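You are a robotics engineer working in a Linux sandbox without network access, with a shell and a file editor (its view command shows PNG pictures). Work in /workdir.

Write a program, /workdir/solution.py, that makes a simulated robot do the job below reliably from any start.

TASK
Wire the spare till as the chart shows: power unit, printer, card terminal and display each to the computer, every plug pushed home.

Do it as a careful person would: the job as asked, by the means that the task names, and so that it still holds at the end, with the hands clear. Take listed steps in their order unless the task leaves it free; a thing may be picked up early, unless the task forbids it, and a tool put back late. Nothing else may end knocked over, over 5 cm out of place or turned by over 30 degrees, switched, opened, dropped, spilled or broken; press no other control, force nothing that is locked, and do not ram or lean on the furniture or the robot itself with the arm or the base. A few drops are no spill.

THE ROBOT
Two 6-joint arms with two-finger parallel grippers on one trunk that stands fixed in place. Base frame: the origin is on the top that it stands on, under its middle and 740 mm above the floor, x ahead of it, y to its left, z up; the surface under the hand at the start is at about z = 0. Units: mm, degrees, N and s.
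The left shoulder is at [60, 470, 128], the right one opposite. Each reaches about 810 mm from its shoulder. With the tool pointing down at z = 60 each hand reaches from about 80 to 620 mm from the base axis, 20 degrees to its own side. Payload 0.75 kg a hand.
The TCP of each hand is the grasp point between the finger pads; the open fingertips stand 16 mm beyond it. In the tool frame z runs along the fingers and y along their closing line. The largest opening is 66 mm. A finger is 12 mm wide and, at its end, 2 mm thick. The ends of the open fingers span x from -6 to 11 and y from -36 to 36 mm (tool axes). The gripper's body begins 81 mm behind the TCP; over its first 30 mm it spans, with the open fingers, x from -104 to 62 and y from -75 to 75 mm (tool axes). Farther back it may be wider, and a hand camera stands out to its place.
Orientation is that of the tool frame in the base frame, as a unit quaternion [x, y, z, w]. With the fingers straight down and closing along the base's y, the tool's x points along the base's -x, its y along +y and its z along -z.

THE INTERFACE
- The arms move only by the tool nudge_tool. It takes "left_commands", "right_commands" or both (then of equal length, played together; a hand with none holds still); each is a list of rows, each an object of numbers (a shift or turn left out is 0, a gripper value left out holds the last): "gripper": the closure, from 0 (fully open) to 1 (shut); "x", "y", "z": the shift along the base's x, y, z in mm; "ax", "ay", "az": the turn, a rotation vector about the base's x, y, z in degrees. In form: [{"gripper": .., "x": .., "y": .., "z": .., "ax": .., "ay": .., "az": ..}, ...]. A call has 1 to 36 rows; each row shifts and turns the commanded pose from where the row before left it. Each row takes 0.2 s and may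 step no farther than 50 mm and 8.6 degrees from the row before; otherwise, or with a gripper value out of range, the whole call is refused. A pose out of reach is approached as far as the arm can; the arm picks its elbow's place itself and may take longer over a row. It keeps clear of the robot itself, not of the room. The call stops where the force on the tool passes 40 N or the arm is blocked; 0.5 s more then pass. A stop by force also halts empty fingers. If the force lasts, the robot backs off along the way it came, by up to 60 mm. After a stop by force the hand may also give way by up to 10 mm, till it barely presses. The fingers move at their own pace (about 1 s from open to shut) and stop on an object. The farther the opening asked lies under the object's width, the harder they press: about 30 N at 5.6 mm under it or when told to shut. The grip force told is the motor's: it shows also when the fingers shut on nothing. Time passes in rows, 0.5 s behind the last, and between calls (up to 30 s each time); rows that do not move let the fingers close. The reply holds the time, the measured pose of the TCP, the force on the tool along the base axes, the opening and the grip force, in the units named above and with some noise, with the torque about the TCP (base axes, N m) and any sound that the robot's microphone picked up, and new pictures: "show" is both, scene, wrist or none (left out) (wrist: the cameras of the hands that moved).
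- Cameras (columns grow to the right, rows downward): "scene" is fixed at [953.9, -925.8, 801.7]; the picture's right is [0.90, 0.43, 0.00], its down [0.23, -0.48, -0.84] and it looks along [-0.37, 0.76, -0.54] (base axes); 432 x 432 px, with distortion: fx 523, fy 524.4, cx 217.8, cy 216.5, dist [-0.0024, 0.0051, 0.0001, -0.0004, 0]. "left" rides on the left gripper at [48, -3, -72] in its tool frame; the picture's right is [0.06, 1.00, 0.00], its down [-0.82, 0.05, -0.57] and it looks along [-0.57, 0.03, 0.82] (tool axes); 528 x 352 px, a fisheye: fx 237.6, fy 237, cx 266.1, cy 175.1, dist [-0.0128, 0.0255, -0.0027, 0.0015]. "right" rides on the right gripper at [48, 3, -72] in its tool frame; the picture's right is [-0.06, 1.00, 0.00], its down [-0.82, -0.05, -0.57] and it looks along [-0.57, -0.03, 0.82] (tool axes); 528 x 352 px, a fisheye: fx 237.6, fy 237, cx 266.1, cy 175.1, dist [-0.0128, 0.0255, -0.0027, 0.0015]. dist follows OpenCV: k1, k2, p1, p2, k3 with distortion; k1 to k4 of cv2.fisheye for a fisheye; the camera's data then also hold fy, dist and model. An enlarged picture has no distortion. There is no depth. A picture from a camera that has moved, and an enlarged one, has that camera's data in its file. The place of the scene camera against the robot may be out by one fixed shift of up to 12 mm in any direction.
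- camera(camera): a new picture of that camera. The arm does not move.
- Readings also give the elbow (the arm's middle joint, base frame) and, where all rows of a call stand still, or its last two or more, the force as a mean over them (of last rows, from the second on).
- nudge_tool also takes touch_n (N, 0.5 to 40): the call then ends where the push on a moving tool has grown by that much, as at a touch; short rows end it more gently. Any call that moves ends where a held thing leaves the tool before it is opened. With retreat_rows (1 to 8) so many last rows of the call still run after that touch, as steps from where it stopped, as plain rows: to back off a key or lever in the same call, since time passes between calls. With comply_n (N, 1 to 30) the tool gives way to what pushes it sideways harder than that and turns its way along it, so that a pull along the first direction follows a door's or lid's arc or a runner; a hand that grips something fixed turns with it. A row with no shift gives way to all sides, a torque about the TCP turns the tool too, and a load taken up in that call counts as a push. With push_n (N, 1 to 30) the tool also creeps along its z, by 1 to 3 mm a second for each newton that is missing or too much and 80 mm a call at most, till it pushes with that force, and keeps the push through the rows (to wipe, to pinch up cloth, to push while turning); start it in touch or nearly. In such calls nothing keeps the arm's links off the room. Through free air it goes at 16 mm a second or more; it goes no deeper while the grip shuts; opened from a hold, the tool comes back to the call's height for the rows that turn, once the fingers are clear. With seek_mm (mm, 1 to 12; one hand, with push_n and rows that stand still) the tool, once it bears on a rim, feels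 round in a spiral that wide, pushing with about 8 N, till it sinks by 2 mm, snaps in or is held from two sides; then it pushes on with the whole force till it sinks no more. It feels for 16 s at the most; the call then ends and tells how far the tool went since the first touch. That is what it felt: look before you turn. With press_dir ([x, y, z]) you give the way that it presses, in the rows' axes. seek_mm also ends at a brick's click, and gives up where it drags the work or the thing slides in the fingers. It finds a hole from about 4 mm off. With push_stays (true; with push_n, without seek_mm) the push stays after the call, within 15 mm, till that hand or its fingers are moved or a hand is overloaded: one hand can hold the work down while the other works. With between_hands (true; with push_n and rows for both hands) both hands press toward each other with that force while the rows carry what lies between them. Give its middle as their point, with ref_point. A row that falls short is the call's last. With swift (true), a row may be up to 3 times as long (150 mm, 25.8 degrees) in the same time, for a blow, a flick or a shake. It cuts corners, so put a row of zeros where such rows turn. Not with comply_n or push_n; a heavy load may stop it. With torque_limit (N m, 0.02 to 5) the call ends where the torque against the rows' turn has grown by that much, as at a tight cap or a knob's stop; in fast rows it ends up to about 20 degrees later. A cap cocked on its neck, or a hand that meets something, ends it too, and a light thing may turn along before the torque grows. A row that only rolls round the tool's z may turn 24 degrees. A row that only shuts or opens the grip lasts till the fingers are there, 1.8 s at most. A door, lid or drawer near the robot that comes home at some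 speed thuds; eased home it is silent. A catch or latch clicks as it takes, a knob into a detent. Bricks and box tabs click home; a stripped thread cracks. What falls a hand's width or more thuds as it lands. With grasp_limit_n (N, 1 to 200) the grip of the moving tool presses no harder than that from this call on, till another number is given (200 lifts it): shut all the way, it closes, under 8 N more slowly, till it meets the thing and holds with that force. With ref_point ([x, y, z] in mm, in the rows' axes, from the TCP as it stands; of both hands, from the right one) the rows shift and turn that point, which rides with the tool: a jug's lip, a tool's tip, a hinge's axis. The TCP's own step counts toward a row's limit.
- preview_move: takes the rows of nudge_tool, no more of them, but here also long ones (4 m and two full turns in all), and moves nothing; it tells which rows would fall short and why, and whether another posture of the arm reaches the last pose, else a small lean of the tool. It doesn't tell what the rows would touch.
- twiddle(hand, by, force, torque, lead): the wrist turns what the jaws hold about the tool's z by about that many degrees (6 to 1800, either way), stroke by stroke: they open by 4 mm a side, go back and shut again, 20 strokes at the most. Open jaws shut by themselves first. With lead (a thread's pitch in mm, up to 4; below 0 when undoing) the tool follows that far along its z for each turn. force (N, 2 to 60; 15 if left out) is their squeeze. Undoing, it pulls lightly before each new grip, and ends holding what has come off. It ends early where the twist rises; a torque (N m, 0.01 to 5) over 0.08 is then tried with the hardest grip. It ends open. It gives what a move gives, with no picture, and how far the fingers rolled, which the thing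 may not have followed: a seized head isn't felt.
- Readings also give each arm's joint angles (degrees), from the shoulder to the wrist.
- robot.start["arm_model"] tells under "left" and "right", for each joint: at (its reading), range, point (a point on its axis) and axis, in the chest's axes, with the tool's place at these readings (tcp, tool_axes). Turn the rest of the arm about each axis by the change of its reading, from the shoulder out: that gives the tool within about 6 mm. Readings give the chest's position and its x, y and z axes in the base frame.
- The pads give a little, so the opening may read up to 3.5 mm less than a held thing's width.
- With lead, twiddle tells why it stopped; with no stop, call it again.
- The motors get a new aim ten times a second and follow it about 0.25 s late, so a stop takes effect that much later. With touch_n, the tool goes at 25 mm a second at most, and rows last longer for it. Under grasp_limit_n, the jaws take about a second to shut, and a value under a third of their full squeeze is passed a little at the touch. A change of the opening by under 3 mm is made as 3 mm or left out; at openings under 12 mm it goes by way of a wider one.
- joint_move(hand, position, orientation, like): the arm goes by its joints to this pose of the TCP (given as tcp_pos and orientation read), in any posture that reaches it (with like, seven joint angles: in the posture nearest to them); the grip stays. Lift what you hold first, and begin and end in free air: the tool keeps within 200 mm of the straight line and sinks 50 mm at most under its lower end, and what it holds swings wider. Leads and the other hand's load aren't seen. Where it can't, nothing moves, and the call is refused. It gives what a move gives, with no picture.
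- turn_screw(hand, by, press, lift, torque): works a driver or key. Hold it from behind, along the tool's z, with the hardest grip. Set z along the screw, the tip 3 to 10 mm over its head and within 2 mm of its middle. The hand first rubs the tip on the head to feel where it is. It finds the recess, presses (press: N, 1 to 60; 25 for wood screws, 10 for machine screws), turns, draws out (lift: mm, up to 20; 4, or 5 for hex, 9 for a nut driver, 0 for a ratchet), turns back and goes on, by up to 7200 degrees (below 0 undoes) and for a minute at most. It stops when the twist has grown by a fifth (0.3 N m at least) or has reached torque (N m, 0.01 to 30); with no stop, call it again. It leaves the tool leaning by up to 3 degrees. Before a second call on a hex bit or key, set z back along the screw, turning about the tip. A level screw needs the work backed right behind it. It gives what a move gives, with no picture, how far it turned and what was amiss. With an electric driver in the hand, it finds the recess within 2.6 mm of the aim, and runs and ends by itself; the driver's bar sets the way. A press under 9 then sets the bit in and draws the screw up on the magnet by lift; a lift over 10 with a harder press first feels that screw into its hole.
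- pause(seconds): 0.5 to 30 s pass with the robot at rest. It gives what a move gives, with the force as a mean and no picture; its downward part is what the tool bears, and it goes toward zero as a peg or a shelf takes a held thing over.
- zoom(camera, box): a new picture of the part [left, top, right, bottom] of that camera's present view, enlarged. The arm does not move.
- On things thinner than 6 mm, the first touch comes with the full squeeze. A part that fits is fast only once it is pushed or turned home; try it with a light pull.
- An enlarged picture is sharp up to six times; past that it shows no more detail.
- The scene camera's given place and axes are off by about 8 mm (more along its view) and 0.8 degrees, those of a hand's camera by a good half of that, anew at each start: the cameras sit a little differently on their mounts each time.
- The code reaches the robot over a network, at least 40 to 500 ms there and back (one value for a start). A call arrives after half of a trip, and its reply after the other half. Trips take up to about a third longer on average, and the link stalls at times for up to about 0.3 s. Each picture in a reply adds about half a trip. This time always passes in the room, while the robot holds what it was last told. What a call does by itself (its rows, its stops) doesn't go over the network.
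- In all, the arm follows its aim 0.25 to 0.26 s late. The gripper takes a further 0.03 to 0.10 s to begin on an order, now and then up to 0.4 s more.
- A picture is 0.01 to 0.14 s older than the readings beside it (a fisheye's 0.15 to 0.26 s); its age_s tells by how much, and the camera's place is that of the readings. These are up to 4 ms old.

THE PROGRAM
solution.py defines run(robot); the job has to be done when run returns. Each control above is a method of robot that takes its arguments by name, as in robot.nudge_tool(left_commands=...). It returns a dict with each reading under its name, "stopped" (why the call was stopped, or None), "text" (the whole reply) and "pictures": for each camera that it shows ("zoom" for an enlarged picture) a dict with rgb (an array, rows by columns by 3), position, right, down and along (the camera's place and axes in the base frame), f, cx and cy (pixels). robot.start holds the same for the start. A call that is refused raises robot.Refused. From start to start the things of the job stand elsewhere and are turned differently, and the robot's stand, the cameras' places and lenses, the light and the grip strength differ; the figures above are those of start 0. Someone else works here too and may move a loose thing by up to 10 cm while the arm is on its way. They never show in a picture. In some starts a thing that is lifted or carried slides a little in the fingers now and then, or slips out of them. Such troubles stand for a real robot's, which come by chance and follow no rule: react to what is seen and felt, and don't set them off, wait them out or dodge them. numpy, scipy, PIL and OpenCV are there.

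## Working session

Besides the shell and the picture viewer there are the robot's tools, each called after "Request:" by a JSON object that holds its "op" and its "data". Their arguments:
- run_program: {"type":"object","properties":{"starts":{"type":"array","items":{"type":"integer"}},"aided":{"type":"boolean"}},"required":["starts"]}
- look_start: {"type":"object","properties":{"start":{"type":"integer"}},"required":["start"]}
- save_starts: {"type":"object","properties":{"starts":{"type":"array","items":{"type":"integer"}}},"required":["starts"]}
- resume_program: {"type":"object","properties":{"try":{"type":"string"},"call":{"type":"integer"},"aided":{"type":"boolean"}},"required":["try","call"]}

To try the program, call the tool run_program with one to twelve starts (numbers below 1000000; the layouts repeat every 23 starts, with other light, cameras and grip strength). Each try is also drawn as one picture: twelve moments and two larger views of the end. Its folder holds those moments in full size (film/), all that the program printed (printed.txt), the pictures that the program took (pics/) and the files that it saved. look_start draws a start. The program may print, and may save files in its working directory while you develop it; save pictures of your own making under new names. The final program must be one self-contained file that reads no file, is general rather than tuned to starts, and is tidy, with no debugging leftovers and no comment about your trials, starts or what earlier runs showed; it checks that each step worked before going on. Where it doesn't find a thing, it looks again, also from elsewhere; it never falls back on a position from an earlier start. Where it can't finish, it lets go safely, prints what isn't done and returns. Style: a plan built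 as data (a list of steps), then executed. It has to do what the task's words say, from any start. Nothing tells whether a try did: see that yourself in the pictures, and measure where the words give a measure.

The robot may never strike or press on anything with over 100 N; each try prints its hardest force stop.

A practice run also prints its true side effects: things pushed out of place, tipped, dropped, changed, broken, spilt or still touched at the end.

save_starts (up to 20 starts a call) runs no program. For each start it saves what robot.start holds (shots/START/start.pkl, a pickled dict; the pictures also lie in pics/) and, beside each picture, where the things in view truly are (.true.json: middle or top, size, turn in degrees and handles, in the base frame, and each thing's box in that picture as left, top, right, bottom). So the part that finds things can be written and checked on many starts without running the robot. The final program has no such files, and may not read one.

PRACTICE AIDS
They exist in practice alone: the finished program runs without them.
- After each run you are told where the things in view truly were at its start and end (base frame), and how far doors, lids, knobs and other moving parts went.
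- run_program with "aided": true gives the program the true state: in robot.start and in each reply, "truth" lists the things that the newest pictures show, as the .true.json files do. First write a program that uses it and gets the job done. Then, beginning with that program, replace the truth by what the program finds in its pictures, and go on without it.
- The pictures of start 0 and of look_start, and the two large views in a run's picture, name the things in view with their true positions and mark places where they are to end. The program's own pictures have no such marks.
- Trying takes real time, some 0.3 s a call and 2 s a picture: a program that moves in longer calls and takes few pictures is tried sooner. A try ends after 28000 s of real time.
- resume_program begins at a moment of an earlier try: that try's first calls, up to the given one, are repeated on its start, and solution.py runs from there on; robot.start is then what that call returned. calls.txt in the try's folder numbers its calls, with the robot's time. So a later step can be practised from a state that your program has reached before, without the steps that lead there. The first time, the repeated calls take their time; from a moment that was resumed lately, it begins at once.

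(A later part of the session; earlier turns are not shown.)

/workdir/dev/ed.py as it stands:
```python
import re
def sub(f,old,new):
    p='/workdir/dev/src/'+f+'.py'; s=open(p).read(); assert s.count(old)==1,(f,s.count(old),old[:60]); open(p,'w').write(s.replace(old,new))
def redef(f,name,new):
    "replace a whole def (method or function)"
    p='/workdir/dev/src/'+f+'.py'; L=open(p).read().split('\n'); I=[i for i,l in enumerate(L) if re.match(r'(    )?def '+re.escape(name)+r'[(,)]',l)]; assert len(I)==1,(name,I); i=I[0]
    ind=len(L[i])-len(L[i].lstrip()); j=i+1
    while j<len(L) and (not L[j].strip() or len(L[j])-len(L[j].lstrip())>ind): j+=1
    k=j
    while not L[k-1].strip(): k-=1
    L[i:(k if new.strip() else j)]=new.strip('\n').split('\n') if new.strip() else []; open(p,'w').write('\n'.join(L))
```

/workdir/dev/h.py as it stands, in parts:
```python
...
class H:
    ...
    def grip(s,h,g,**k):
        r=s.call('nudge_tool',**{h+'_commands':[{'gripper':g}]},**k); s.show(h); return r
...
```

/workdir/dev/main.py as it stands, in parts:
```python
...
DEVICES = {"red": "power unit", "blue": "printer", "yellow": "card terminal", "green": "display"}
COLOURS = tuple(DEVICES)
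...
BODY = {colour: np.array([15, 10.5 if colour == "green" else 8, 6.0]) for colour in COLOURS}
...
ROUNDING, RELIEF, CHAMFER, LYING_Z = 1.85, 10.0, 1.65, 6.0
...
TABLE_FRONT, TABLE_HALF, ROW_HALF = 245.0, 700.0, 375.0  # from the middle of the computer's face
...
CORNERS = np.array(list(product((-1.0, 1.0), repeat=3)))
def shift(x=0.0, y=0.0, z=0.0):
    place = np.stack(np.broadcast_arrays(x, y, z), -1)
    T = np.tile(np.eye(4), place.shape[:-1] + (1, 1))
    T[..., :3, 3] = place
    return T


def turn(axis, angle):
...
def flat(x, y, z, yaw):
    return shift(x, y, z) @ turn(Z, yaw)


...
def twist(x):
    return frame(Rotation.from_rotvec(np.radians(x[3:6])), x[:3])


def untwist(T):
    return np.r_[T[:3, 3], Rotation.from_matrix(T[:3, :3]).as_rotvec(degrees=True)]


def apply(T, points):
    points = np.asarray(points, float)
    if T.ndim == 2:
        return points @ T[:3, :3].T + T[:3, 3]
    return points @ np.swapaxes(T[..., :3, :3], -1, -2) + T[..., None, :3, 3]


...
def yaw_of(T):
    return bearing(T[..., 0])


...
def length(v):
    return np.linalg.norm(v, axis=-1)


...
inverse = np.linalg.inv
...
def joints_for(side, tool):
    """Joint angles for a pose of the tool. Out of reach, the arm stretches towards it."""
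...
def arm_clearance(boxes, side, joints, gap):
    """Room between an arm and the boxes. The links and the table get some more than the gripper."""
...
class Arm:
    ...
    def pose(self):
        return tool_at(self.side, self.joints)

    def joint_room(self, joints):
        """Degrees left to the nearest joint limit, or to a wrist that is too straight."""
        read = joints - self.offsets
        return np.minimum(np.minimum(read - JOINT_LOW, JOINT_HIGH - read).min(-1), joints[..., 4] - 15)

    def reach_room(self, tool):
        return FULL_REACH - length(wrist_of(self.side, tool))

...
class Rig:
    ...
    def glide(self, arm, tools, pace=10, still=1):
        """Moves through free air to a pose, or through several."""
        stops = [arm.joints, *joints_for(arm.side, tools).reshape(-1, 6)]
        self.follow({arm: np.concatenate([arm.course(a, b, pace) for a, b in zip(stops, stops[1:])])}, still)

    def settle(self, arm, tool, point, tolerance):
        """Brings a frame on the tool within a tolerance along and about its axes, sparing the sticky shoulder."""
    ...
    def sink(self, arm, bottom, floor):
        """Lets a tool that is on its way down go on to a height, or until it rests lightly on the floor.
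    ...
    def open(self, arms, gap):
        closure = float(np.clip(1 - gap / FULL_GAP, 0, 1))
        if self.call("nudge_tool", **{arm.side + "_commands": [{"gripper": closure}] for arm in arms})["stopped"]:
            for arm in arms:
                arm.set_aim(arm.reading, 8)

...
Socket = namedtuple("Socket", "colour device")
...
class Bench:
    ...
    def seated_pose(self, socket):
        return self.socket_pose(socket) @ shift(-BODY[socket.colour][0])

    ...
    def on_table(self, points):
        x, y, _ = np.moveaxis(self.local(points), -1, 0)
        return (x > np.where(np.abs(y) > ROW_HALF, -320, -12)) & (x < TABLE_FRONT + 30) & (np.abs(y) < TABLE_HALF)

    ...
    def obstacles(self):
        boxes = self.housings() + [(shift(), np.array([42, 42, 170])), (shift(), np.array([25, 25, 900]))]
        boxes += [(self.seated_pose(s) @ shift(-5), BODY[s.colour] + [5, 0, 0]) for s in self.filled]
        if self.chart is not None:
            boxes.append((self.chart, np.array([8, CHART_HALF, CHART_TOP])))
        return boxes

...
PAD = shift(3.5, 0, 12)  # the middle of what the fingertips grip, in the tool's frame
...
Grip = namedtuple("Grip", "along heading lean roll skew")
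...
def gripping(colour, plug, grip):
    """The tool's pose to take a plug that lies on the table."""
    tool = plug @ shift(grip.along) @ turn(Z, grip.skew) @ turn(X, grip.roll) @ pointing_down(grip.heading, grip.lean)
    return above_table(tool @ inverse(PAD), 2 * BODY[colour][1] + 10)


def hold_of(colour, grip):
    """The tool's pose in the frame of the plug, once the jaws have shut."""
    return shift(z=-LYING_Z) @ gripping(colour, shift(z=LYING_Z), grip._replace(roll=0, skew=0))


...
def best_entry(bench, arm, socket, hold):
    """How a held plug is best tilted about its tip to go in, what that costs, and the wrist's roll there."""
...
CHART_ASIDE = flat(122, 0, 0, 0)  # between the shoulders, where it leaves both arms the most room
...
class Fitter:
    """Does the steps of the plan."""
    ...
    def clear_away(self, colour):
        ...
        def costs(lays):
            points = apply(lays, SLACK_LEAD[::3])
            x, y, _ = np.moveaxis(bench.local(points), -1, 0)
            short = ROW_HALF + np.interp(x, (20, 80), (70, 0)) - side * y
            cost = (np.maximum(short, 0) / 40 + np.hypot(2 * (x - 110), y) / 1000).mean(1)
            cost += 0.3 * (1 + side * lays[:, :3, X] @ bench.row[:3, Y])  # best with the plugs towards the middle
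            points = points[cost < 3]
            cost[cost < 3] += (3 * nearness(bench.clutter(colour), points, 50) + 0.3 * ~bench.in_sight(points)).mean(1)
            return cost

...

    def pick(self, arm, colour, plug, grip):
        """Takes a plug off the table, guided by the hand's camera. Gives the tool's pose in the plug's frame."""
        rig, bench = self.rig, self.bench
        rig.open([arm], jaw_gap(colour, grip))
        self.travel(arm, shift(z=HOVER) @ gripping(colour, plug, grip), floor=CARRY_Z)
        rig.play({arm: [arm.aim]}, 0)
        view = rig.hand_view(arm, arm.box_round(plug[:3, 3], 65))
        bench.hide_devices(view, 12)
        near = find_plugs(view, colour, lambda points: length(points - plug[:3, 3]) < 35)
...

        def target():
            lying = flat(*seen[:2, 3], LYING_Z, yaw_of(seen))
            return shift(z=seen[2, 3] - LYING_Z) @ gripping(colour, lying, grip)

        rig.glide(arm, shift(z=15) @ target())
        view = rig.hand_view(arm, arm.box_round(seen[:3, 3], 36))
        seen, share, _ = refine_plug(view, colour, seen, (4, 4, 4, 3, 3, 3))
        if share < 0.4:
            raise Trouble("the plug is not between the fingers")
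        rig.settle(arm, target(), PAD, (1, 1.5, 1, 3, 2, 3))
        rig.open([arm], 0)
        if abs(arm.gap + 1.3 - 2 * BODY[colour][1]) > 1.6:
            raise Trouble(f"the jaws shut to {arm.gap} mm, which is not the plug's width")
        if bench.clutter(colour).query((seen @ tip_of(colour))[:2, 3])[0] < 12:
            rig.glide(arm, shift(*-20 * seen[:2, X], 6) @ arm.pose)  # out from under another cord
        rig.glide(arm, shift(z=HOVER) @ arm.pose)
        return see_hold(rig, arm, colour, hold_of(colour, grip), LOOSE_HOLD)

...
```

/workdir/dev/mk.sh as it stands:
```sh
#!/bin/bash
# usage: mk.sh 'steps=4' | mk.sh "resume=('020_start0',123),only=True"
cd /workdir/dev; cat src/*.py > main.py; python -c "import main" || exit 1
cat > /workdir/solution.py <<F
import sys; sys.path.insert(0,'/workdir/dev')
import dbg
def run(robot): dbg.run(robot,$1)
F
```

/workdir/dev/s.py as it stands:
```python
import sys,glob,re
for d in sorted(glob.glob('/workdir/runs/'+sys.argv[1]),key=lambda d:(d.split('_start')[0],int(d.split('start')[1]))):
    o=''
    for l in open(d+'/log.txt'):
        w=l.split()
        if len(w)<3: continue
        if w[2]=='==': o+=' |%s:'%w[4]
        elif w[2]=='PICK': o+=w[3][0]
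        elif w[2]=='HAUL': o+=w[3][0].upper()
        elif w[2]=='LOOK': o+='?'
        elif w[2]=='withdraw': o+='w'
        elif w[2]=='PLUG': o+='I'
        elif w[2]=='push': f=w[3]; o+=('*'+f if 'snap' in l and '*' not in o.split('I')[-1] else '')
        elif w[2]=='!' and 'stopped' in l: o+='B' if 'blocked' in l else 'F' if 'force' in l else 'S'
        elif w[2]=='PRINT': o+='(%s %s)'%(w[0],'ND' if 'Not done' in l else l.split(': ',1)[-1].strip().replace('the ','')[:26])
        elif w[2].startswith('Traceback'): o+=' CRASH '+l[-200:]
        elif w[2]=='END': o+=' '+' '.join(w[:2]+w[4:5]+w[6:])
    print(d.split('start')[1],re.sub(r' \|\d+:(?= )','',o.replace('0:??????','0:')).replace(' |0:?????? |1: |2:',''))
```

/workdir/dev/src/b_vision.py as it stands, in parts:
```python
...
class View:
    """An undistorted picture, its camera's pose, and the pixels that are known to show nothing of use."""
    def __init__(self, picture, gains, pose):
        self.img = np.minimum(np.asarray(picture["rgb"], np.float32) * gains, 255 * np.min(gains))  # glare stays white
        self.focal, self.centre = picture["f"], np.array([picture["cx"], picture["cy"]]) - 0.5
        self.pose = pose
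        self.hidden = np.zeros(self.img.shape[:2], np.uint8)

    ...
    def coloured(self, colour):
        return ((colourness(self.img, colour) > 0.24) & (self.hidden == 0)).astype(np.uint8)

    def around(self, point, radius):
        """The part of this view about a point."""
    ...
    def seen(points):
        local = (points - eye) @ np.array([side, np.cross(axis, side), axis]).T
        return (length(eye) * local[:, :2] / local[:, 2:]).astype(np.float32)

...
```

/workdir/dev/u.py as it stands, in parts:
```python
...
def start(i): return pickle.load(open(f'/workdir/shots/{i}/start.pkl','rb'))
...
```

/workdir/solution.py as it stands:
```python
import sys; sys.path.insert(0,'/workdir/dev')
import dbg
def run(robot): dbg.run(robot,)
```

```bash
cd /workdir/dev; python - <<'E'
from ed import *
sub('f_job','''        def target():
            lying = flat(*seen[:2, 3], LYING_Z, yaw_of(seen))
            return shift(z=seen[2, 3] - LYING_Z) @ gripping(colour, lying, grip)

        rig.glide(arm, shift(z=15) @ target())
''','''        rig.glide(arm, shift(z=15) @ self.gripping_as_seen(arm, colour, seen, grip))
''')
sub('f_job','rig.settle(arm, target(), PAD,','rig.settle(arm, self.gripping_as_seen(arm, colour, seen, grip), PAD,')
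sub('f_job','''    def pick(self, arm''','''    def gripping_as_seen(self, arm, colour, plug, grip):
        """The tool's pose for a grip. It follows a plug that its springy cord tilts, as far as there is room."""
        level = flat(*plug[:2, 3], 0, yaw_of(plug))
        tilt = untwist(inverse(level) @ plug) * [0, 0, 0, 1, 1, 0]
        tilt *= length(tilt) > 4
        height = -(apply(twist(tilt), CORNERS * BODY[colour])[:, 2].min())
        tilts = np.array([twist(share * tilt) for share in np.linspace(1, 0, 6)])
        tools = shift(z=plug[2, 3] - height) @ gripping(colour, shift(z=height) @ level @ tilts, grip)
        joints = joints_for(arm.side, tools)
        room = np.min([arm.reach_room(tools), arm.joint_room(joints), np.full(len(tools), 3),
                       arm_clearance(self.bench.obstacles(), arm.side, joints, arm.gap)], 0)
        return tools[room.argmax()]

    def pick(self, arm''')
sub('d_bench','''(x < TABLE_FRONT + 30) & (np.abs(y) < TABLE_HALF)''','''(x < TABLE_FRONT + 30) & (np.abs(y) < TABLE_HALF - 15)''')
sub('f_job','''            cost += 0.3 * (1 + side''','''            cost += np.maximum(x - TABLE_FRONT + 40, np.abs(y) - TABLE_HALF + 60).max(1).clip(0) / 100
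            cost += 0.3 * (1 + side''')
E
./mk.sh ''; grep -n "haul" dbg.py | head; cat plan.py | head -60
```

```text
42:    if "haul" in vars(F): return
"""offline: plan a whole job with ideal leads"""
from d import *
import u,time,copy
YC=dict(zip(range(23),[0,-50,-50,-100,-50,-50,-50,-50,-50,-50,-50,-50,-50,-50,0,-100,0,-50,-50,-150,-100,50,-50]))
xyy=lambda p:'%d,%d/%d'%(*p[:2,3],yaw_of(p)%360)
class R: pass
def shape(lay):
    a=np.radians(np.arange(-90,91,3)); P=np.r_[lattice(range(-203,15),(-25,25),[2]),np.c_[-203-25*np.cos(a),25*np.sin(a),0*a+2]]
    return 2*np.unique(((apply(lay,P)[:,None]+lattice((-1.5,0,1.5),(-1.5,0,1.5),[0])).reshape(-1,3)/2).round(),axis=0)
def vee(A,B):
    a,b=apply(A,[-50,0,0]),apply(B,[-50,0,0]); n=unit(np.cross(b-a,[0,0,1])); n*=-np.sign(n@(A[:3,0]+B[:3,0])); m=(a+b)/2+n*np.sqrt(max(185**2-length(b-a)**2/4,0))
    return np.concatenate([np.linspace(p,q,80) for p,q in ((A[:3,3],a),(a,m),(m,b),(b,B[:3,3]))])*[1,1,0]
def job(i):
    r=R(); r.start=u.start(i); F=Fitter(r); b=F.bench; T=u.truth(i); o=f'{i}:'
    b.row=flat(375 if i in(6,16) else 425,YC[i],0,0) if i!=9 else flat(175,-50,0,180); b.chart=CHART_ASIDE if i!=9 else flat(430,0,0,180)
    for c,y in zip(COLOURS,(-310,-195,180,300)): b.along[Socket(c,DEVICES[c])]=y
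    L={}
    for c in COLOURS:
        P=np.array([[*t['centre'][:2],(t['yaw']+90)%360] for t in T if t['name']==c+' plug']).mean(0); L[c]=flat(P[0],P[1],0,P[2]); b.cords[c]=shape(L[c])
    def find(c,found): b.plugs=[L[c]@shift(0,s*25,6) for s in (1,-1)]; return found()
    def haul(c,h):
        nonlocal o
        if h.lay is None: o+=' TUG'; h=h._replace(lay=shift(*(h.laying[-1]-h.pinch.lift[0])[:2,3])@L[c])
        o+=f' {h.pinch.arm.side[0].upper()}{h.pinch.cost:.1f}/{h.cost:.1f}>{xyy(h.lay)}'; L[c]=h.lay; b.cords[c]=shape(h.lay)
    F.find_lead=find; F.haul=haul
    try:
        near=('red','blue') if i in (2,20,19,0) else ('blue','red')
        for c in ('green','yellow')+near[:int(b.cramped)]: F.clear_away(c)
        for c in (near[::-1] if b.cramped else near)+('yellow','green'):
            o+='\n   '+c[0]; F.lay_out(c); find(c,lambda:1)
            for k in range(5):
                if not b.loose(c): break
                ro=Router(b,c,F.chance); m=ro.next_move(0.6)
                if m is None: raise Trouble('no move')
                P=ro.loose_plugs(); mate=ro.mate[m.socket]; s=ro.side[m.socket]; other=P.get(mate,b.seated_pose(mate))
                o+=' '+m.arm.side[0]+'(%d %d %d %d)'%m.grip[1:]
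                if m.spots is None: b.filled.add(m.socket); new=b.seated_pose(m.socket); del P[m.socket]; o+=m.socket.device[:4]
                else:
                    h=hold_of(c,m.grip); t=ro.set_down(m.arm,h,joints_for(m.arm.side,gripping(c,m.plug,m.grip))[5],*m.spots)[1]@inverse(h); new=P[m.socket]=sprung(flat(*t[:2,3],6,yaw_of(t)),other,s); o+=xyy(t)
                if mate in P: other=P[mate]=sprung(other,new,-s)
                b.plugs=list(P.values()); b.cords[c]=vee(new,other)
    except Trouble as t: o+=' TROUBLE '+str(t)
    return o
if __name__=='__main__':
    import multiprocessing as mp; t=time.time()
    for o in mp.Pool(2).imap(job,map(int,sys.argv[1:])): print(o)
    print(time.time()-t)
```

Request:
{"op": "run_program", "data": {"starts": [39,42,44,24,25,28,29,34,35,37,38,43], "aided": true}}

```text
start 39: the program ran to its end; ended at 8 s after 18 calls; force stops 0; side effects: none; picture: runs/036_start39/film.png
truly, at the start (base frame, mm): red lead middle [466.0, 160.0, 3.0]; red plug middle [474.0, 25.0, 6.0], turned 157.0 degrees; red plug middle [430.0, 44.0, 6.0], turned 157.0 degrees; blue lead middle [536.0, 302.0, 3.0]; blue plug middle [547.0, 171.0, 6.0], turned 174.0 degrees; blue plug middle [499.0, 176.0, 6.0], turned 174.0 degrees; yellow lead middle [436.0, -219.0, 3.0]; yellow plug middle [459.0, -87.0, 6.0], turned 0.0 degrees; yellow plug middle [411.0, -88.0, 6.0], turned 0.0 degrees; green lead middle [538.0, -179.0, 3.0]; green plug middle [562.0, -49.0, 6.0], turned 0.0 degrees; green plug middle [514.0, -49.0, 6.0], turned 0.0 degrees; wiring chart middle [139.0, 6.0, 210.0], turned 92.0 degrees
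truly, at the end (base frame, mm): red lead middle [466.0, 160.0, 3.0]; red plug middle [474.0, 25.0, 6.0], turned 157.0 degrees; red plug middle [430.0, 44.0, 6.0], turned 157.0 degrees; blue lead middle [536.0, 302.0, 3.0]; blue plug middle [547.0, 171.0, 6.0], turned 174.0 degrees; blue plug middle [499.0, 176.0, 6.0], turned 174.0 degrees; yellow lead middle [436.0, -219.0, 3.0]; yellow plug middle [459.0, -87.0, 6.0], turned 0.0 degrees; yellow plug middle [411.0, -88.0, 6.0], turned 0.0 degrees; green lead middle [538.0, -179.0, 3.0]; green plug middle [562.0, -49.0, 6.0], turned 0.0 degrees; green plug middle [514.0, -49.0, 6.0], turned 0.0 degrees

start 42: the program ran to its end; ended at 11 s after 16 calls; force stops 0; side effects: none; picture: runs/036_start42/film.png
truly, at the start (base frame, mm): red lead middle [504.0, 2.0, 3.0]; red plug middle [531.0, -128.0, 6.0], turned -179.0 degrees; red plug middle [483.0, -129.0, 6.0], turned -179.0 degrees; blue lead middle [626.0, -25.0, 3.0]; blue plug middle [644.0, -156.0, 6.0], turned 177.0 degrees; blue plug middle [596.0, -154.0, 6.0], turned 177.0 degrees; yellow lead middle [479.0, -373.0, 3.0]; yellow plug middle [525.0, -250.0, 6.0], turned -15.0 degrees; yellow plug middle [479.0, -237.0, 6.0], turned -15.0 degrees; green lead middle [602.0, -451.0, 3.0]; green plug middle [611.0, -319.0, 6.0], turned 7.0 degrees; green plug middle [563.0, -324.0, 6.0], turned 7.0 degrees; wiring chart middle [191.0, -36.0, 210.0], turned 95.0 degrees
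truly, at the end (base frame, mm): red lead middle [504.0, 2.0, 3.0]; red plug middle [531.0, -128.0, 6.0], turned -179.0 degrees; red plug middle [483.0, -129.0, 6.0], turned -179.0 degrees; blue lead middle [626.0, -25.0, 3.0]; blue plug middle [644.0, -156.0, 6.0], turned 177.0 degrees; blue plug middle [596.0, -154.0, 6.0], turned 177.0 degrees; yellow lead middle [479.0, -373.0, 3.0]; yellow plug middle [525.0, -250.0, 6.0], turned -15.0 degrees; yellow plug middle [479.0, -237.0, 6.0], turned -15.0 degrees; green lead middle [602.0, -451.0, 3.0]; green plug middle [611.0, -319.0, 6.0], turned 7.0 degrees; green plug middle [563.0, -324.0, 6.0], turned 7.0 degrees

start 44: the program ran to its end; ended at 13 s after 16 calls; force stops 0; side effects: none; picture: runs/036_start44/film.png
truly, at the start (base frame, mm): red lead middle [554.0, 326.0, 3.0]; red plug middle [522.0, 198.0, 6.0], turned 156.0 degrees; red plug middle [478.0, 218.0, 6.0], turned 156.0 degrees; blue lead middle [652.0, 174.0, 2.0]; blue plug middle [631.0, 43.0, 6.0], turned 160.0 degrees; blue plug middle [586.0, 60.0, 6.0], turned 160.0 degrees; yellow lead middle [469.0, -161.0, 3.0]; yellow plug middle [503.0, -31.0, 6.0], turned -5.0 degrees; yellow plug middle [456.0, -27.0, 6.0], turned -5.0 degrees; green lead middle [618.0, -192.0, 3.0]; green plug middle [642.0, -62.0, 6.0], turned 0.0 degrees; green plug middle [594.0, -62.0, 6.0], turned 0.0 degrees; wiring chart middle [213.0, 13.0, 210.0], turned 94.0 degrees
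truly, at the end (base frame, mm): red lead middle [554.0, 326.0, 3.0]; red plug middle [522.0, 198.0, 6.0], turned 156.0 degrees; red plug middle [478.0, 218.0, 6.0], turned 156.0 degrees; blue lead middle [652.0, 174.0, 2.0]; blue plug middle [631.0, 43.0, 6.0], turned 160.0 degrees; blue plug middle [586.0, 60.0, 6.0], turned 160.0 degrees; yellow lead middle [469.0, -161.0, 3.0]; yellow plug middle [503.0, -31.0, 6.0], turned -5.0 degrees; yellow plug middle [456.0, -27.0, 6.0], turned -5.0 degrees; green lead middle [618.0, -192.0, 3.0]; green plug middle [642.0, -62.0, 6.0], turned 0.0 degrees; green plug middle [594.0, -62.0, 6.0], turned 0.0 degrees

start 24: the program ran to its end; ended at 8 s after 17 calls; force stops 0; side effects: none; picture: runs/036_start24/film.png
truly, at the start (base frame, mm): red lead middle [458.0, 217.0, 3.0]; red plug middle [515.0, 109.0, 6.0], turned -147.0 degrees; red plug middle [475.0, 82.0, 6.0], turned -147.0 degrees; blue lead middle [642.0, 111.0, 3.0]; blue plug middle [617.0, -18.0, 6.0], turned 158.0 degrees; blue plug middle [572.0, -1.0, 6.0], turned 158.0 degrees; yellow lead middle [554.0, -330.0, 4.0]; yellow plug middle [526.0, -197.0, 6.0], turned 20.0 degrees; yellow plug middle [483.0, -219.0, 6.0], turned 20.0 degrees; green lead middle [586.0, -346.0, 3.0]; green plug middle [626.0, -220.0, 6.0], turned -7.0 degrees; green plug middle [579.0, -214.0, 6.0], turned -5.0 degrees; wiring chart middle [150.0, 80.0, 210.0], turned 92.0 degrees
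truly, at the end (base frame, mm): red lead middle [458.0, 217.0, 3.0]; red plug middle [515.0, 109.0, 6.0], turned -147.0 degrees; red plug middle [475.0, 82.0, 6.0], turned -147.0 degrees; blue lead middle [642.0, 111.0, 3.0]; blue plug middle [617.0, -18.0, 6.0], turned 158.0 degrees; blue plug middle [572.0, -1.0, 6.0], turned 158.0 degrees; yellow lead middle [554.0, -330.0, 4.0]; yellow plug middle [526.0, -197.0, 6.0], turned 20.0 degrees; yellow plug middle [483.0, -219.0, 6.0], turned 20.0 degrees; green lead middle [586.0, -346.0, 3.0]; green plug middle [626.0, -220.0, 6.0], turned -7.0 degrees; green plug middle [579.0, -214.0, 6.0], turned -5.0 degrees

start 25: the program ran to its end; ended at 15 s after 17 calls; force stops 0; side effects: none; picture: runs/036_start25/film.png
truly, at the start (base frame, mm): red lead middle [548.0, 146.0, 4.0]; red plug middle [523.0, 16.0, 6.0], turned 158.0 degrees; red plug middle [478.0, 34.0, 6.0], turned 159.0 degrees; blue lead middle [562.0, 225.0, 3.0]; blue plug middle [639.0, 128.0, 6.0], turned -163.0 degrees; blue plug middle [584.0, 84.0, 6.0], turned -160.0 degrees; yellow lead middle [461.0, -224.0, 3.0]; yellow plug middle [515.0, -111.0, 6.0], turned -30.0 degrees; yellow plug middle [474.0, -88.0, 6.0], turned -30.0 degrees; green lead middle [571.0, -316.0, 3.0]; green plug middle [610.0, -189.0, 6.0], turned -6.0 degrees; green plug middle [562.0, -184.0, 6.0], turned -6.0 degrees; wiring chart middle [142.0, -141.0, 210.0], turned 89.0 degrees
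truly, at the end (base frame, mm): red lead middle [548.0, 146.0, 4.0]; red plug middle [523.0, 16.0, 6.0], turned 158.0 degrees; red plug middle [478.0, 34.0, 6.0], turned 159.0 degrees; blue lead middle [562.0, 225.0, 3.0]; blue plug middle [639.0, 128.0, 6.0], turned -163.0 degrees; blue plug middle [584.0, 84.0, 6.0], turned -160.0 degrees; yellow lead middle [461.0, -224.0, 3.0]; yellow plug middle [515.0, -111.0, 6.0], turned -30.0 degrees; yellow plug middle [474.0, -88.0, 6.0], turned -30.0 degrees; green lead middle [571.0, -316.0, 3.0]; green plug middle [610.0, -189.0, 6.0], turned -6.0 degrees; green plug middle [562.0, -184.0, 6.0], turned -6.0 degrees

start 28: the program ran to its end; ended at 9 s after 17 calls; force stops 0; side effects: none; picture: runs/036_start28/film.png
truly, at the start (base frame, mm): red lead middle [483.0, 240.0, 3.0]; red plug middle [512.0, 111.0, 6.0], turned -178.0 degrees; red plug middle [464.0, 109.0, 6.0], turned -178.0 degrees; blue lead middle [596.0, 166.0, 3.0]; blue plug middle [619.0, 36.0, 6.0], turned 180.0 degrees; blue plug middle [571.0, 36.0, 6.0], turned 180.0 degrees; yellow lead middle [457.0, -311.0, 3.0]; yellow plug middle [502.0, -194.0, 6.0], turned -25.0 degrees; yellow plug middle [459.0, -173.0, 6.0], turned -25.0 degrees; green lead middle [578.0, -170.0, 3.0]; green plug middle [559.0, -39.0, 6.0], turned 19.0 degrees; green plug middle [514.0, -55.0, 6.0], turned 19.0 degrees; wiring chart middle [176.0, -150.0, 210.0], turned 84.0 degrees
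truly, at the end (base frame, mm): red lead middle [483.0, 240.0, 3.0]; red plug middle [512.0, 111.0, 6.0], turned -178.0 degrees; red plug middle [464.0, 109.0, 6.0], turned -178.0 degrees; blue lead middle [596.0, 166.0, 3.0]; blue plug middle [619.0, 36.0, 6.0], turned 180.0 degrees; blue plug middle [571.0, 36.0, 6.0], turned 180.0 degrees; yellow lead middle [457.0, -311.0, 3.0]; yellow plug middle [502.0, -194.0, 6.0], turned -25.0 degrees; yellow plug middle [459.0, -173.0, 6.0], turned -25.0 degrees; green lead middle [578.0, -170.0, 3.0]; green plug middle [559.0, -39.0, 6.0], turned 19.0 degrees; green plug middle [514.0, -55.0, 6.0], turned 19.0 degrees

start 29: the program ran to its end; ended at 11 s after 17 calls; force stops 0; side effects: none; picture: runs/036_start29/film.png
truly, at the start (base frame, mm): red lead middle [465.0, 224.0, 3.0]; red plug middle [478.0, 93.0, 6.0], turned 175.0 degrees; red plug middle [430.0, 97.0, 6.0], turned 175.0 degrees; blue lead middle [497.0, 66.0, 3.0]; blue plug middle [452.0, 21.0, 6.0], turned -152.0 degrees; blue plug middle [410.0, -2.0, 6.0], turned -152.0 degrees; yellow lead middle [464.0, -264.0, 3.0]; yellow plug middle [454.0, -131.0, 6.0], turned 15.0 degrees; yellow plug middle [408.0, -142.0, 6.0], turned 14.0 degrees; green lead middle [422.0, -360.0, 4.0]; green plug middle [470.0, -242.0, 6.0], turned -1.0 degrees; green plug middle [402.0, -221.0, 6.0], turned 0.0 degrees; wiring chart middle [140.0, -137.0, 210.0], turned 96.0 degrees
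truly, at the end (base frame, mm): red lead middle [465.0, 224.0, 3.0]; red plug middle [478.0, 93.0, 6.0], turned 175.0 degrees; red plug middle [430.0, 97.0, 6.0], turned 175.0 degrees; blue lead middle [497.0, 66.0, 3.0]; blue plug middle [452.0, 21.0, 6.0], turned -152.0 degrees; blue plug middle [410.0, -2.0, 6.0], turned -152.0 degrees; yellow lead middle [464.0, -264.0, 3.0]; yellow plug middle [454.0, -131.0, 6.0], turned 15.0 degrees; yellow plug middle [408.0, -142.0, 6.0], turned 14.0 degrees; green lead middle [422.0, -360.0, 4.0]; green plug middle [470.0, -242.0, 6.0], turned -1.0 degrees; green plug middle [402.0, -221.0, 6.0], turned 0.0 degrees

start 34: the program ran to its end; ended at 12 s after 17 calls; force stops 0; side effects: none; picture: runs/036_start34/film.png
truly, at the start (base frame, mm): red lead middle [522.0, 113.0, 3.0]; red plug middle [536.0, -18.0, 6.0], turned 176.0 degrees; red plug middle [488.0, -14.0, 6.0], turned 176.0 degrees; blue lead middle [638.0, 184.0, 3.0]; blue plug middle [634.0, 52.0, 6.0], turned 168.0 degrees; blue plug middle [587.0, 62.0, 6.0], turned 168.0 degrees; yellow lead middle [477.0, -321.0, 3.0]; yellow plug middle [535.0, -201.0, 6.0], turned -16.0 degrees; yellow plug middle [489.0, -188.0, 6.0], turned -16.0 degrees; green lead middle [620.0, -283.0, 3.0]; green plug middle [641.0, -152.0, 6.0], turned 2.0 degrees; green plug middle [593.0, -154.0, 6.0], turned 2.0 degrees; wiring chart middle [149.0, 76.0, 210.0], turned 95.0 degrees
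truly, at the end (base frame, mm): red lead middle [522.0, 113.0, 3.0]; red plug middle [536.0, -18.0, 6.0], turned 176.0 degrees; red plug middle [488.0, -14.0, 6.0], turned 176.0 degrees; blue lead middle [638.0, 184.0, 3.0]; blue plug middle [634.0, 52.0, 6.0], turned 168.0 degrees; blue plug middle [587.0, 62.0, 6.0], turned 168.0 degrees; yellow lead middle [477.0, -321.0, 3.0]; yellow plug middle [535.0, -201.0, 6.0], turned -16.0 degrees; yellow plug middle [489.0, -188.0, 6.0], turned -16.0 degrees; green lead middle [620.0, -283.0, 3.0]; green plug middle [641.0, -152.0, 6.0], turned 2.0 degrees; green plug middle [593.0, -154.0, 6.0], turned 2.0 degrees

start 35: the program ran to its end; ended at 9 s after 17 calls; force stops 0; side effects: none; picture: runs/036_start35/film.png
truly, at the start (base frame, mm): red lead middle [476.0, 182.0, 3.0]; red plug middle [532.0, 62.0, 6.0], turned -165.0 degrees; red plug middle [486.0, 50.0, 6.0], turned -165.0 degrees; blue lead middle [605.0, 179.0, 3.0]; blue plug middle [627.0, 49.0, 6.0], turned 179.0 degrees; blue plug middle [579.0, 49.0, 6.0], turned 179.0 degrees; yellow lead middle [481.0, -319.0, 3.0]; yellow plug middle [541.0, -199.0, 6.0], turned -16.0 degrees; yellow plug middle [494.0, -186.0, 6.0], turned -16.0 degrees; green lead middle [575.0, -162.0, 3.0]; green plug middle [543.0, -38.0, 6.0], turned 17.0 degrees; green plug middle [497.0, -53.0, 6.0], turned 17.0 degrees; wiring chart middle [154.0, 30.0, 210.0], turned 82.0 degrees
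truly, at the end (base frame, mm): red lead middle [476.0, 182.0, 3.0]; red plug middle [532.0, 62.0, 6.0], turned -165.0 degrees; red plug middle [486.0, 50.0, 6.0], turned -165.0 degrees; blue lead middle [605.0, 179.0, 3.0]; blue plug middle [627.0, 49.0, 6.0], turned 179.0 degrees; blue plug middle [579.0, 49.0, 6.0], turned 179.0 degrees; yellow lead middle [481.0, -319.0, 3.0]; yellow plug middle [541.0, -199.0, 6.0], turned -16.0 degrees; yellow plug middle [494.0, -186.0, 6.0], turned -16.0 degrees; green lead middle [575.0, -162.0, 3.0]; green plug middle [543.0, -38.0, 6.0], turned 17.0 degrees; green plug middle [497.0, -53.0, 6.0], turned 17.0 degrees

start 37: the program ran to its end; ended at 14 s after 15 calls; force stops 0; side effects: none; picture: runs/036_start37/film.png
truly, at the start (base frame, mm): red lead middle [464.0, 234.0, 3.0]; red plug middle [513.0, 122.0, 6.0], turned -153.0 degrees; red plug middle [470.0, 100.0, 6.0], turned -153.0 degrees; blue lead middle [553.0, 286.0, 3.0]; blue plug middle [606.0, 165.0, 6.0], turned -167.0 degrees; blue plug middle [559.0, 154.0, 6.0], turned -167.0 degrees; yellow lead middle [468.0, -149.0, 3.0]; yellow plug middle [533.0, -41.0, 6.0], turned -35.0 degrees; yellow plug middle [494.0, -14.0, 6.0], turned -35.0 degrees; green lead middle [593.0, -246.0, 3.0]; green plug middle [607.0, -114.0, 6.0], turned 5.0 degrees; green plug middle [559.0, -118.0, 6.0], turned 5.0 degrees; wiring chart middle [148.0, -89.0, 210.0], turned 87.0 degrees
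truly, at the end (base frame, mm): red lead middle [464.0, 234.0, 3.0]; red plug middle [513.0, 122.0, 6.0], turned -153.0 degrees; red plug middle [470.0, 100.0, 6.0], turned -153.0 degrees; blue lead middle [553.0, 286.0, 3.0]; blue plug middle [606.0, 165.0, 6.0], turned -167.0 degrees; blue plug middle [559.0, 154.0, 6.0], turned -167.0 degrees; yellow lead middle [468.0, -149.0, 3.0]; yellow plug middle [533.0, -41.0, 6.0], turned -35.0 degrees; yellow plug middle [494.0, -14.0, 6.0], turned -35.0 degrees; green lead middle [593.0, -246.0, 3.0]; green plug middle [607.0, -114.0, 6.0], turned 5.0 degrees; green plug middle [559.0, -118.0, 6.0], turned 5.0 degrees

start 38: the program ran to its end; ended at 10 s after 17 calls; force stops 0; side effects: none; picture: runs/036_start38/film.png
truly, at the start (base frame, mm): red lead middle [488.0, 125.0, 3.0]; red plug middle [523.0, -2.0, 6.0], turned -175.0 degrees; red plug middle [476.0, -6.0, 6.0], turned -175.0 degrees; blue lead middle [617.0, 144.0, 3.0]; blue plug middle [636.0, 13.0, 6.0], turned 178.0 degrees; blue plug middle [588.0, 15.0, 6.0], turned 178.0 degrees; yellow lead middle [455.0, -346.0, 3.0]; yellow plug middle [503.0, -233.0, 6.0], turned -30.0 degrees; yellow plug middle [461.0, -209.0, 6.0], turned -30.0 degrees; green lead middle [553.0, -212.0, 3.0]; green plug middle [519.0, -85.0, 6.0], turned 23.0 degrees; green plug middle [475.0, -104.0, 6.0], turned 23.0 degrees; wiring chart middle [168.0, -184.0, 210.0], turned 89.0 degrees
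truly, at the end (base frame, mm): red lead middle [488.0, 125.0, 3.0]; red plug middle [523.0, -2.0, 6.0], turned -175.0 degrees; red plug middle [476.0, -6.0, 6.0], turned -175.0 degrees; blue lead middle [617.0, 144.0, 3.0]; blue plug middle [636.0, 13.0, 6.0], turned 178.0 degrees; blue plug middle [588.0, 15.0, 6.0], turned 178.0 degrees; yellow lead middle [455.0, -346.0, 3.0]; yellow plug middle [503.0, -233.0, 6.0], turned -30.0 degrees; yellow plug middle [461.0, -209.0, 6.0], turned -30.0 degrees; green lead middle [553.0, -212.0, 3.0]; green plug middle [519.0, -85.0, 6.0], turned 23.0 degrees; green plug middle [475.0, -104.0, 6.0], turned 23.0 degrees

start 43: the program ran to its end; ended at 10 s after 15 calls; force stops 0; side effects: none; picture: runs/036_start43/film.png
truly, at the start (base frame, mm): red lead middle [462.0, 139.0, 3.0]; red plug middle [508.0, 20.0, 6.0], turned -162.0 degrees; red plug middle [463.0, 5.0, 6.0], turned -162.0 degrees; blue lead middle [515.0, 24.0, 3.0]; blue plug middle [518.0, -108.0, 6.0], turned 171.0 degrees; blue plug middle [470.0, -100.0, 6.0], turned 171.0 degrees; yellow lead middle [458.0, -353.0, 3.0]; yellow plug middle [507.0, -236.0, 6.0], turned -25.0 degrees; yellow plug middle [463.0, -215.0, 6.0], turned -25.0 degrees; green lead middle [635.0, -311.0, 3.0]; green plug middle [621.0, -180.0, 6.0], turned 16.0 degrees; green plug middle [575.0, -193.0, 6.0], turned 16.0 degrees; wiring chart middle [83.0, -176.0, 210.0], turned 39.0 degrees
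truly, at the end (base frame, mm): red lead middle [462.0, 139.0, 3.0]; red plug middle [508.0, 20.0, 6.0], turned -162.0 degrees; red plug middle [463.0, 5.0, 6.0], turned -162.0 degrees; blue lead middle [515.0, 24.0, 3.0]; blue plug middle [518.0, -108.0, 6.0], turned 171.0 degrees; blue plug middle [470.0, -100.0, 6.0], turned 171.0 degrees; yellow lead middle [458.0, -353.0, 3.0]; yellow plug middle [507.0, -236.0, 6.0], turned -25.0 degrees; yellow plug middle [463.0, -215.0, 6.0], turned -25.0 degrees; green lead middle [635.0, -311.0, 3.0]; green plug middle [621.0, -180.0, 6.0], turned 16.0 degrees; green plug middle [575.0, -193.0, 6.0], turned 16.0 degrees
```

```bash
cd /workdir/dev; tail -c 900 ../runs/036_start39/log.txt
```

```text
lour) > 0.24) & (self.hidden == 0)).astype(np.uint8) ~~~~~~~~~~^^^^^^^^^^^^^^^^^^ File "/workdir/dev/main.py", line 250, in colourness hue, saturation, top = cv2.split(cv2.cvtColor(img, cv2.COLOR_RGB2HSV)) ~~~~~~~~~~~~^^^^^^^^^^^^^^^^^^^^^^^^ cv2.error: OpenCV(4.12.0) /io/opencv/modules/imgproc/src/color.simd_helpers.hpp:94: error: (-2:Unspecified error) in function 'cv::impl::{anonymous}::CvtHelper<VScn, VDcn, VDepth, sizePolicy>::CvtHelper(cv::InputArray, cv::OutputArray, int) [with VScn = cv::impl::{anonymous}::Set<3, 4>; VDcn = cv::impl::{anonymous}::Set<3>; VDepth = cv::impl::{anonymous}::Set<0, 5>; cv::impl::{anonymous}::SizePolicy sizePolicy = cv::impl::<unnamed>::NONE; cv::InputArray = const cv::_InputArray&; cv::OutputArray = const cv::_OutputArray&]' > Unsupported depth of input image: > 'VDepth::contains(depth)' > where > 'depth' is 6 (CV_64F)
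18 t6 END real 19 cpu 1 filled 0
```

```bash
cd /workdir/dev; rm -rf ../runs/036*; python - <<'E'
from ed import *
sub('b_vision','''self.img = np.minimum(np.asarray(picture["rgb"], np.float32) * gains, 255 * np.min(gains))  # glare stays white''','''self.img = np.minimum(picture["rgb"] * gains, 255 * np.min(gains), dtype=np.float32)  # glare stays white''')
E
./mk.sh ''; python - <<'E'
from d import *
import u
class R: pass
r=R(); r.start=u.start(42); F=Fitter(r); b=F.bench; b.row=flat(425,-150,0,0); b.chart=CHART_ASIDE
for c,y in zip(COLOURS,(-310,-195,180,300)): b.along[Socket(c,DEVICES[c])]=y
v=View(r.start['pictures']['scene'],F.rig.scene_gains,F.rig.scene_pose); print(v.img.dtype,v.around(np.array([500,0,0.]),50).img.dtype,v.coloured('red').sum(),View({'rgb':np.zeros((4,4,3)),'f':1,'cx':1,'cy':1},1,None).img.dtype)
arm=F.rig.arms[0]; arm.gap=29
for roll,pitch in ((0,0),(0,11),(22,3),(-30,0)):
    p=flat(492,94,7,154)@turn(Y,pitch)@turn(X,roll); T=F.gripping_as_seen(arm,'yellow',p,Grip(-9,0,4,0,0)); print(untwist(inverse(p)@T@PAD@turn(Y,180)),T[:3,3])
E
```

```text
float32 float32 2361 float32
[-9.  0.  0.  0.  4.  0.] [496.2   91.95  18.73]
[-8.83  0.   -1.72  0.   -7.    0.  ] [496.2   91.95  18.73]
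[ -9.    -0.12  -0.26 -13.22   2.25   0.11] [496.77  93.68  18.68]
[-9.    0.   -0.   29.99  3.91  1.05] [496.2   91.95  18.73]
```

```bash
cd /workdir/dev; cat > t4.py <<'E'
from d import *
import u
class R: pass
r=R(); r.start=u.start(42); F=Fitter(r); b=F.bench; b.row=flat(425,-150,0,0); b.chart=CHART_ASIDE
for c,y in zip(COLOURS,(-310,-195,180,300)): b.along[Socket(c,DEVICES[c])]=y
arm=F.rig.arms[0]; arm.gap=29
for P in ((492,94,154),(499,85,160),(520,85,160)):
  T=gripping('yellow',flat(*P[:2],6,P[2]),Grip(-9,0,np.arange(-4,20,3),0,0)); J=joints_for('left',T)
  print(arm.reach_room(T),arm_clearance(b.obstacles(),'left',J,29))
s=Socket('yellow',DEVICES['yellow'])
print([(l,round(best_entry(b,arm,s,hold_of('yellow',Grip(-9,0,l,0,0)))[0],1)) for l in range(-12,16,2)])
T=b.seated_pose(s)@hold_of('yellow',Grip(-9,0,np.arange(-10,20,3),0,0)); J=joints_for('left',T);print(arm.reach_room(T),arm_clearance(b.obstacles(),'left',J,16))
E
python t4.py
```

```text
[ 3.47 14.02 24.64 35.31 46.   56.64 67.24 77.76] [ 18.78  11.93   5.91   0.17  -5.26 -10.37 -12.85  -8.41]
[-6.94  3.26 13.52 23.81 34.11 44.35 54.54 64.64] [ 18.7   17.01  10.71   4.71  -0.97  -6.31 -11.31 -12.05]
[-22.88 -12.59  -2.23   8.15  18.54  28.88  39.17  49.37] [27.09 28.42 30.02 25.71 20.03 14.69  9.69  5.05]
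[(-12, np.float64(52.9)), (-10, np.float64(41.7)), (-8, np.float64(31.4)), (-6, np.float64(22.0)), (-4, np.float64(13.5)), (-2, np.float64(5.8)), (0, np.float64(3.2)), (2, np.float64(1.5)), (4, np.float64(0.7)), (6, np.float64(0.3)), (8, np.float64(0.4)), (10, np.float64(0.6)), (12, np.float64(0.8)), (14, np.float64(1.8))]
[-18.53 -11.38  -4.2    2.99  10.18  17.35  24.48  31.5   38.43  45.25] [-0.87  2.31  5.4   6.46  4.79  3.18  1.62  0.12 -1.31 -2.67]
```

```bash
cd /workdir/dev; python - <<'E'
from ed import *
redef('f_job','gripping_as_seen','''
    def gripping_as_seen(self, arm, colour, plug, grip):
        """The tool's pose for a grip. It follows a plug that a twist in its cord rolls, as far as there is room."""
        table = apply(plug, CORNERS * BODY[colour])[:, 2].min()
        roll = np.degrees(np.arcsin(plug[2, Y]))
        lying = flat(*plug[:2, 3], apply(plug, [grip.along, 0, 0])[2] - table, yaw_of(plug))
        tools = shift(z=table) @ gripping(colour, lying @ turn(X, np.linspace(roll * (abs(roll) > 6), 0, 6)), grip)
        joints = joints_for(arm.side, tools)
        room = np.min([arm.reach_room(tools), arm.joint_room(joints),
                       arm_clearance(self.bench.obstacles(), arm.side, joints, arm.gap)], 0)
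        return tools[np.minimum(room, 3).argmax()]
''')
sub('f_job','''PAD, (1, 1.5, 1, 3, 2, 3))
''','''PAD, (1, 1.5, 1, 3, 2, 3))
        if seen[2, X] < -0.08:  # its springy cord lifts its rear, so it is pressed flat in a light grip
            rig.open([arm], 2 * BODY[colour][1] - 2)
            rig.sink(arm, arm.pose[2, 3] - 10, arm.pose[2, 3])
            DBG("flattened", arm.gap, arm.squeeze, arm.pose)
''')
E
./mk.sh ''; python - <<'E'
from d import *
import u
class R: pass
r=R(); r.start=u.start(42); F=Fitter(r); b=F.bench; b.row=flat(425,-150,0,0); b.chart=CHART_ASIDE
for c,y in zip(COLOURS,(-310,-195,180,300)): b.along[Socket(c,DEVICES[c])]=y
arm=F.rig.arms[0]; arm.gap=29
for roll,pitch,z in ((0,0,6),(0,11,8.7),(22,3,8.5),(-30,0,8.5)):
    p=flat(492,194,z,180)@turn(Y,pitch)@turn(X,roll); T=F.gripping_as_seen(arm,'yellow',p,Grip(-9,0,-4,0,0)); print(untwist(inverse(p)@T@PAD@turn(Y,180)),T[:3,3],p[2,0])
E
```

```text
[-9.  0. -0.  0. -4.  0.] [498.35 194.    18.21] 0.0
[ -9.16   0.    -0.03  -0.   -15.    -0.  ] [498.35 194.    22.63] -0.1908089953765448
[-9.07  0.38  0.94  0.01 -6.78  1.12] [498.35 198.57  21.31] -0.052335956242943835
[-9.   -1.6   2.78 -0.   -4.   -0.  ] [498.35 187.89  22.28] 0.0
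```

Request:
{"op": "run_program", "data": {"starts": [42,44], "aided": true}}

```text
start 42: the program ran to its end; ended at 1592 s after 971 calls; force stops 0; side effects: none; picture: runs/037_start42/film.png
truly, at the start (base frame, mm): red lead middle [504.0, 2.0, 3.0]; red plug middle [531.0, -128.0, 6.0], turned -179.0 degrees; red plug middle [483.0, -129.0, 6.0], turned -179.0 degrees; blue lead middle [626.0, -25.0, 3.0]; blue plug middle [644.0, -156.0, 6.0], turned 177.0 degrees; blue plug middle [596.0, -154.0, 6.0], turned 177.0 degrees; yellow lead middle [479.0, -373.0, 3.0]; yellow plug middle [525.0, -250.0, 6.0], turned -15.0 degrees; yellow plug middle [479.0, -237.0, 6.0], turned -15.0 degrees; green lead middle [602.0, -451.0, 3.0]; green plug middle [611.0, -319.0, 6.0], turned 7.0 degrees; green plug middle [563.0, -324.0, 6.0], turned 7.0 degrees; wiring chart middle [191.0, -36.0, 210.0], turned 95.0 degrees
truly, at the end (base frame, mm): red lead middle [557.0, -343.0, 18.0]; red plug middle [440.0, -460.0, 36.0], turned 90.0 degrees; red plug middle [440.0, -228.0, 36.0], turned 90.0 degrees; blue lead middle [564.0, -262.0, 16.0]; blue plug middle [441.0, -345.0, 36.0], turned 90.0 degrees; blue plug middle [441.0, -176.0, 36.0], turned 90.0 degrees; yellow lead middle [565.0, -47.0, 15.0]; yellow plug middle [439.0, 30.0, 36.0], turned 90.0 degrees; yellow plug middle [439.0, -124.0, 36.0], turned 91.0 degrees; green lead middle [559.0, 39.0, 16.0]; green plug middle [441.0, 150.0, 36.0], turned 90.0 degrees; green plug middle [441.0, -72.0, 35.0], turned 90.0 degrees

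start 44: the program ran to its end; ended at 1801 s after 1011 calls; force stops 1, the hardest at 40 N; side effects: none; picture: runs/037_start44/film.png
truly, at the start (base frame, mm): red lead middle [554.0, 326.0, 3.0]; red plug middle [522.0, 198.0, 6.0], turned 156.0 degrees; red plug middle [478.0, 218.0, 6.0], turned 156.0 degrees; blue lead middle [652.0, 174.0, 2.0]; blue plug middle [631.0, 43.0, 6.0], turned 160.0 degrees; blue plug middle [586.0, 60.0, 6.0], turned 160.0 degrees; yellow lead middle [469.0, -161.0, 3.0]; yellow plug middle [503.0, -31.0, 6.0], turned -5.0 degrees; yellow plug middle [456.0, -27.0, 6.0], turned -5.0 degrees; green lead middle [618.0, -192.0, 3.0]; green plug middle [642.0, -62.0, 6.0], turned 0.0 degrees; green plug middle [594.0, -62.0, 6.0], turned 0.0 degrees; wiring chart middle [213.0, 13.0, 210.0], turned 94.0 degrees
truly, at the end (base frame, mm): red lead middle [557.0, -145.0, 15.0]; red plug middle [440.0, -260.0, 36.0], turned 90.0 degrees; red plug middle [441.0, -29.0, 35.0], turned 89.0 degrees; blue lead middle [563.0, -68.0, 18.0]; blue plug middle [441.0, -145.0, 36.0], turned 90.0 degrees; blue plug middle [441.0, 24.0, 37.0], turned 91.0 degrees; yellow lead middle [566.0, 153.0, 16.0]; yellow plug middle [439.0, 230.0, 36.0], turned 89.0 degrees; yellow plug middle [439.0, 76.0, 36.0], turned 90.0 degrees; green lead middle [558.0, 238.0, 18.0]; green plug middle [441.0, 350.0, 36.0], turned 90.0 degrees; green plug middle [441.0, 128.0, 36.0], turned 90.0 degrees
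```

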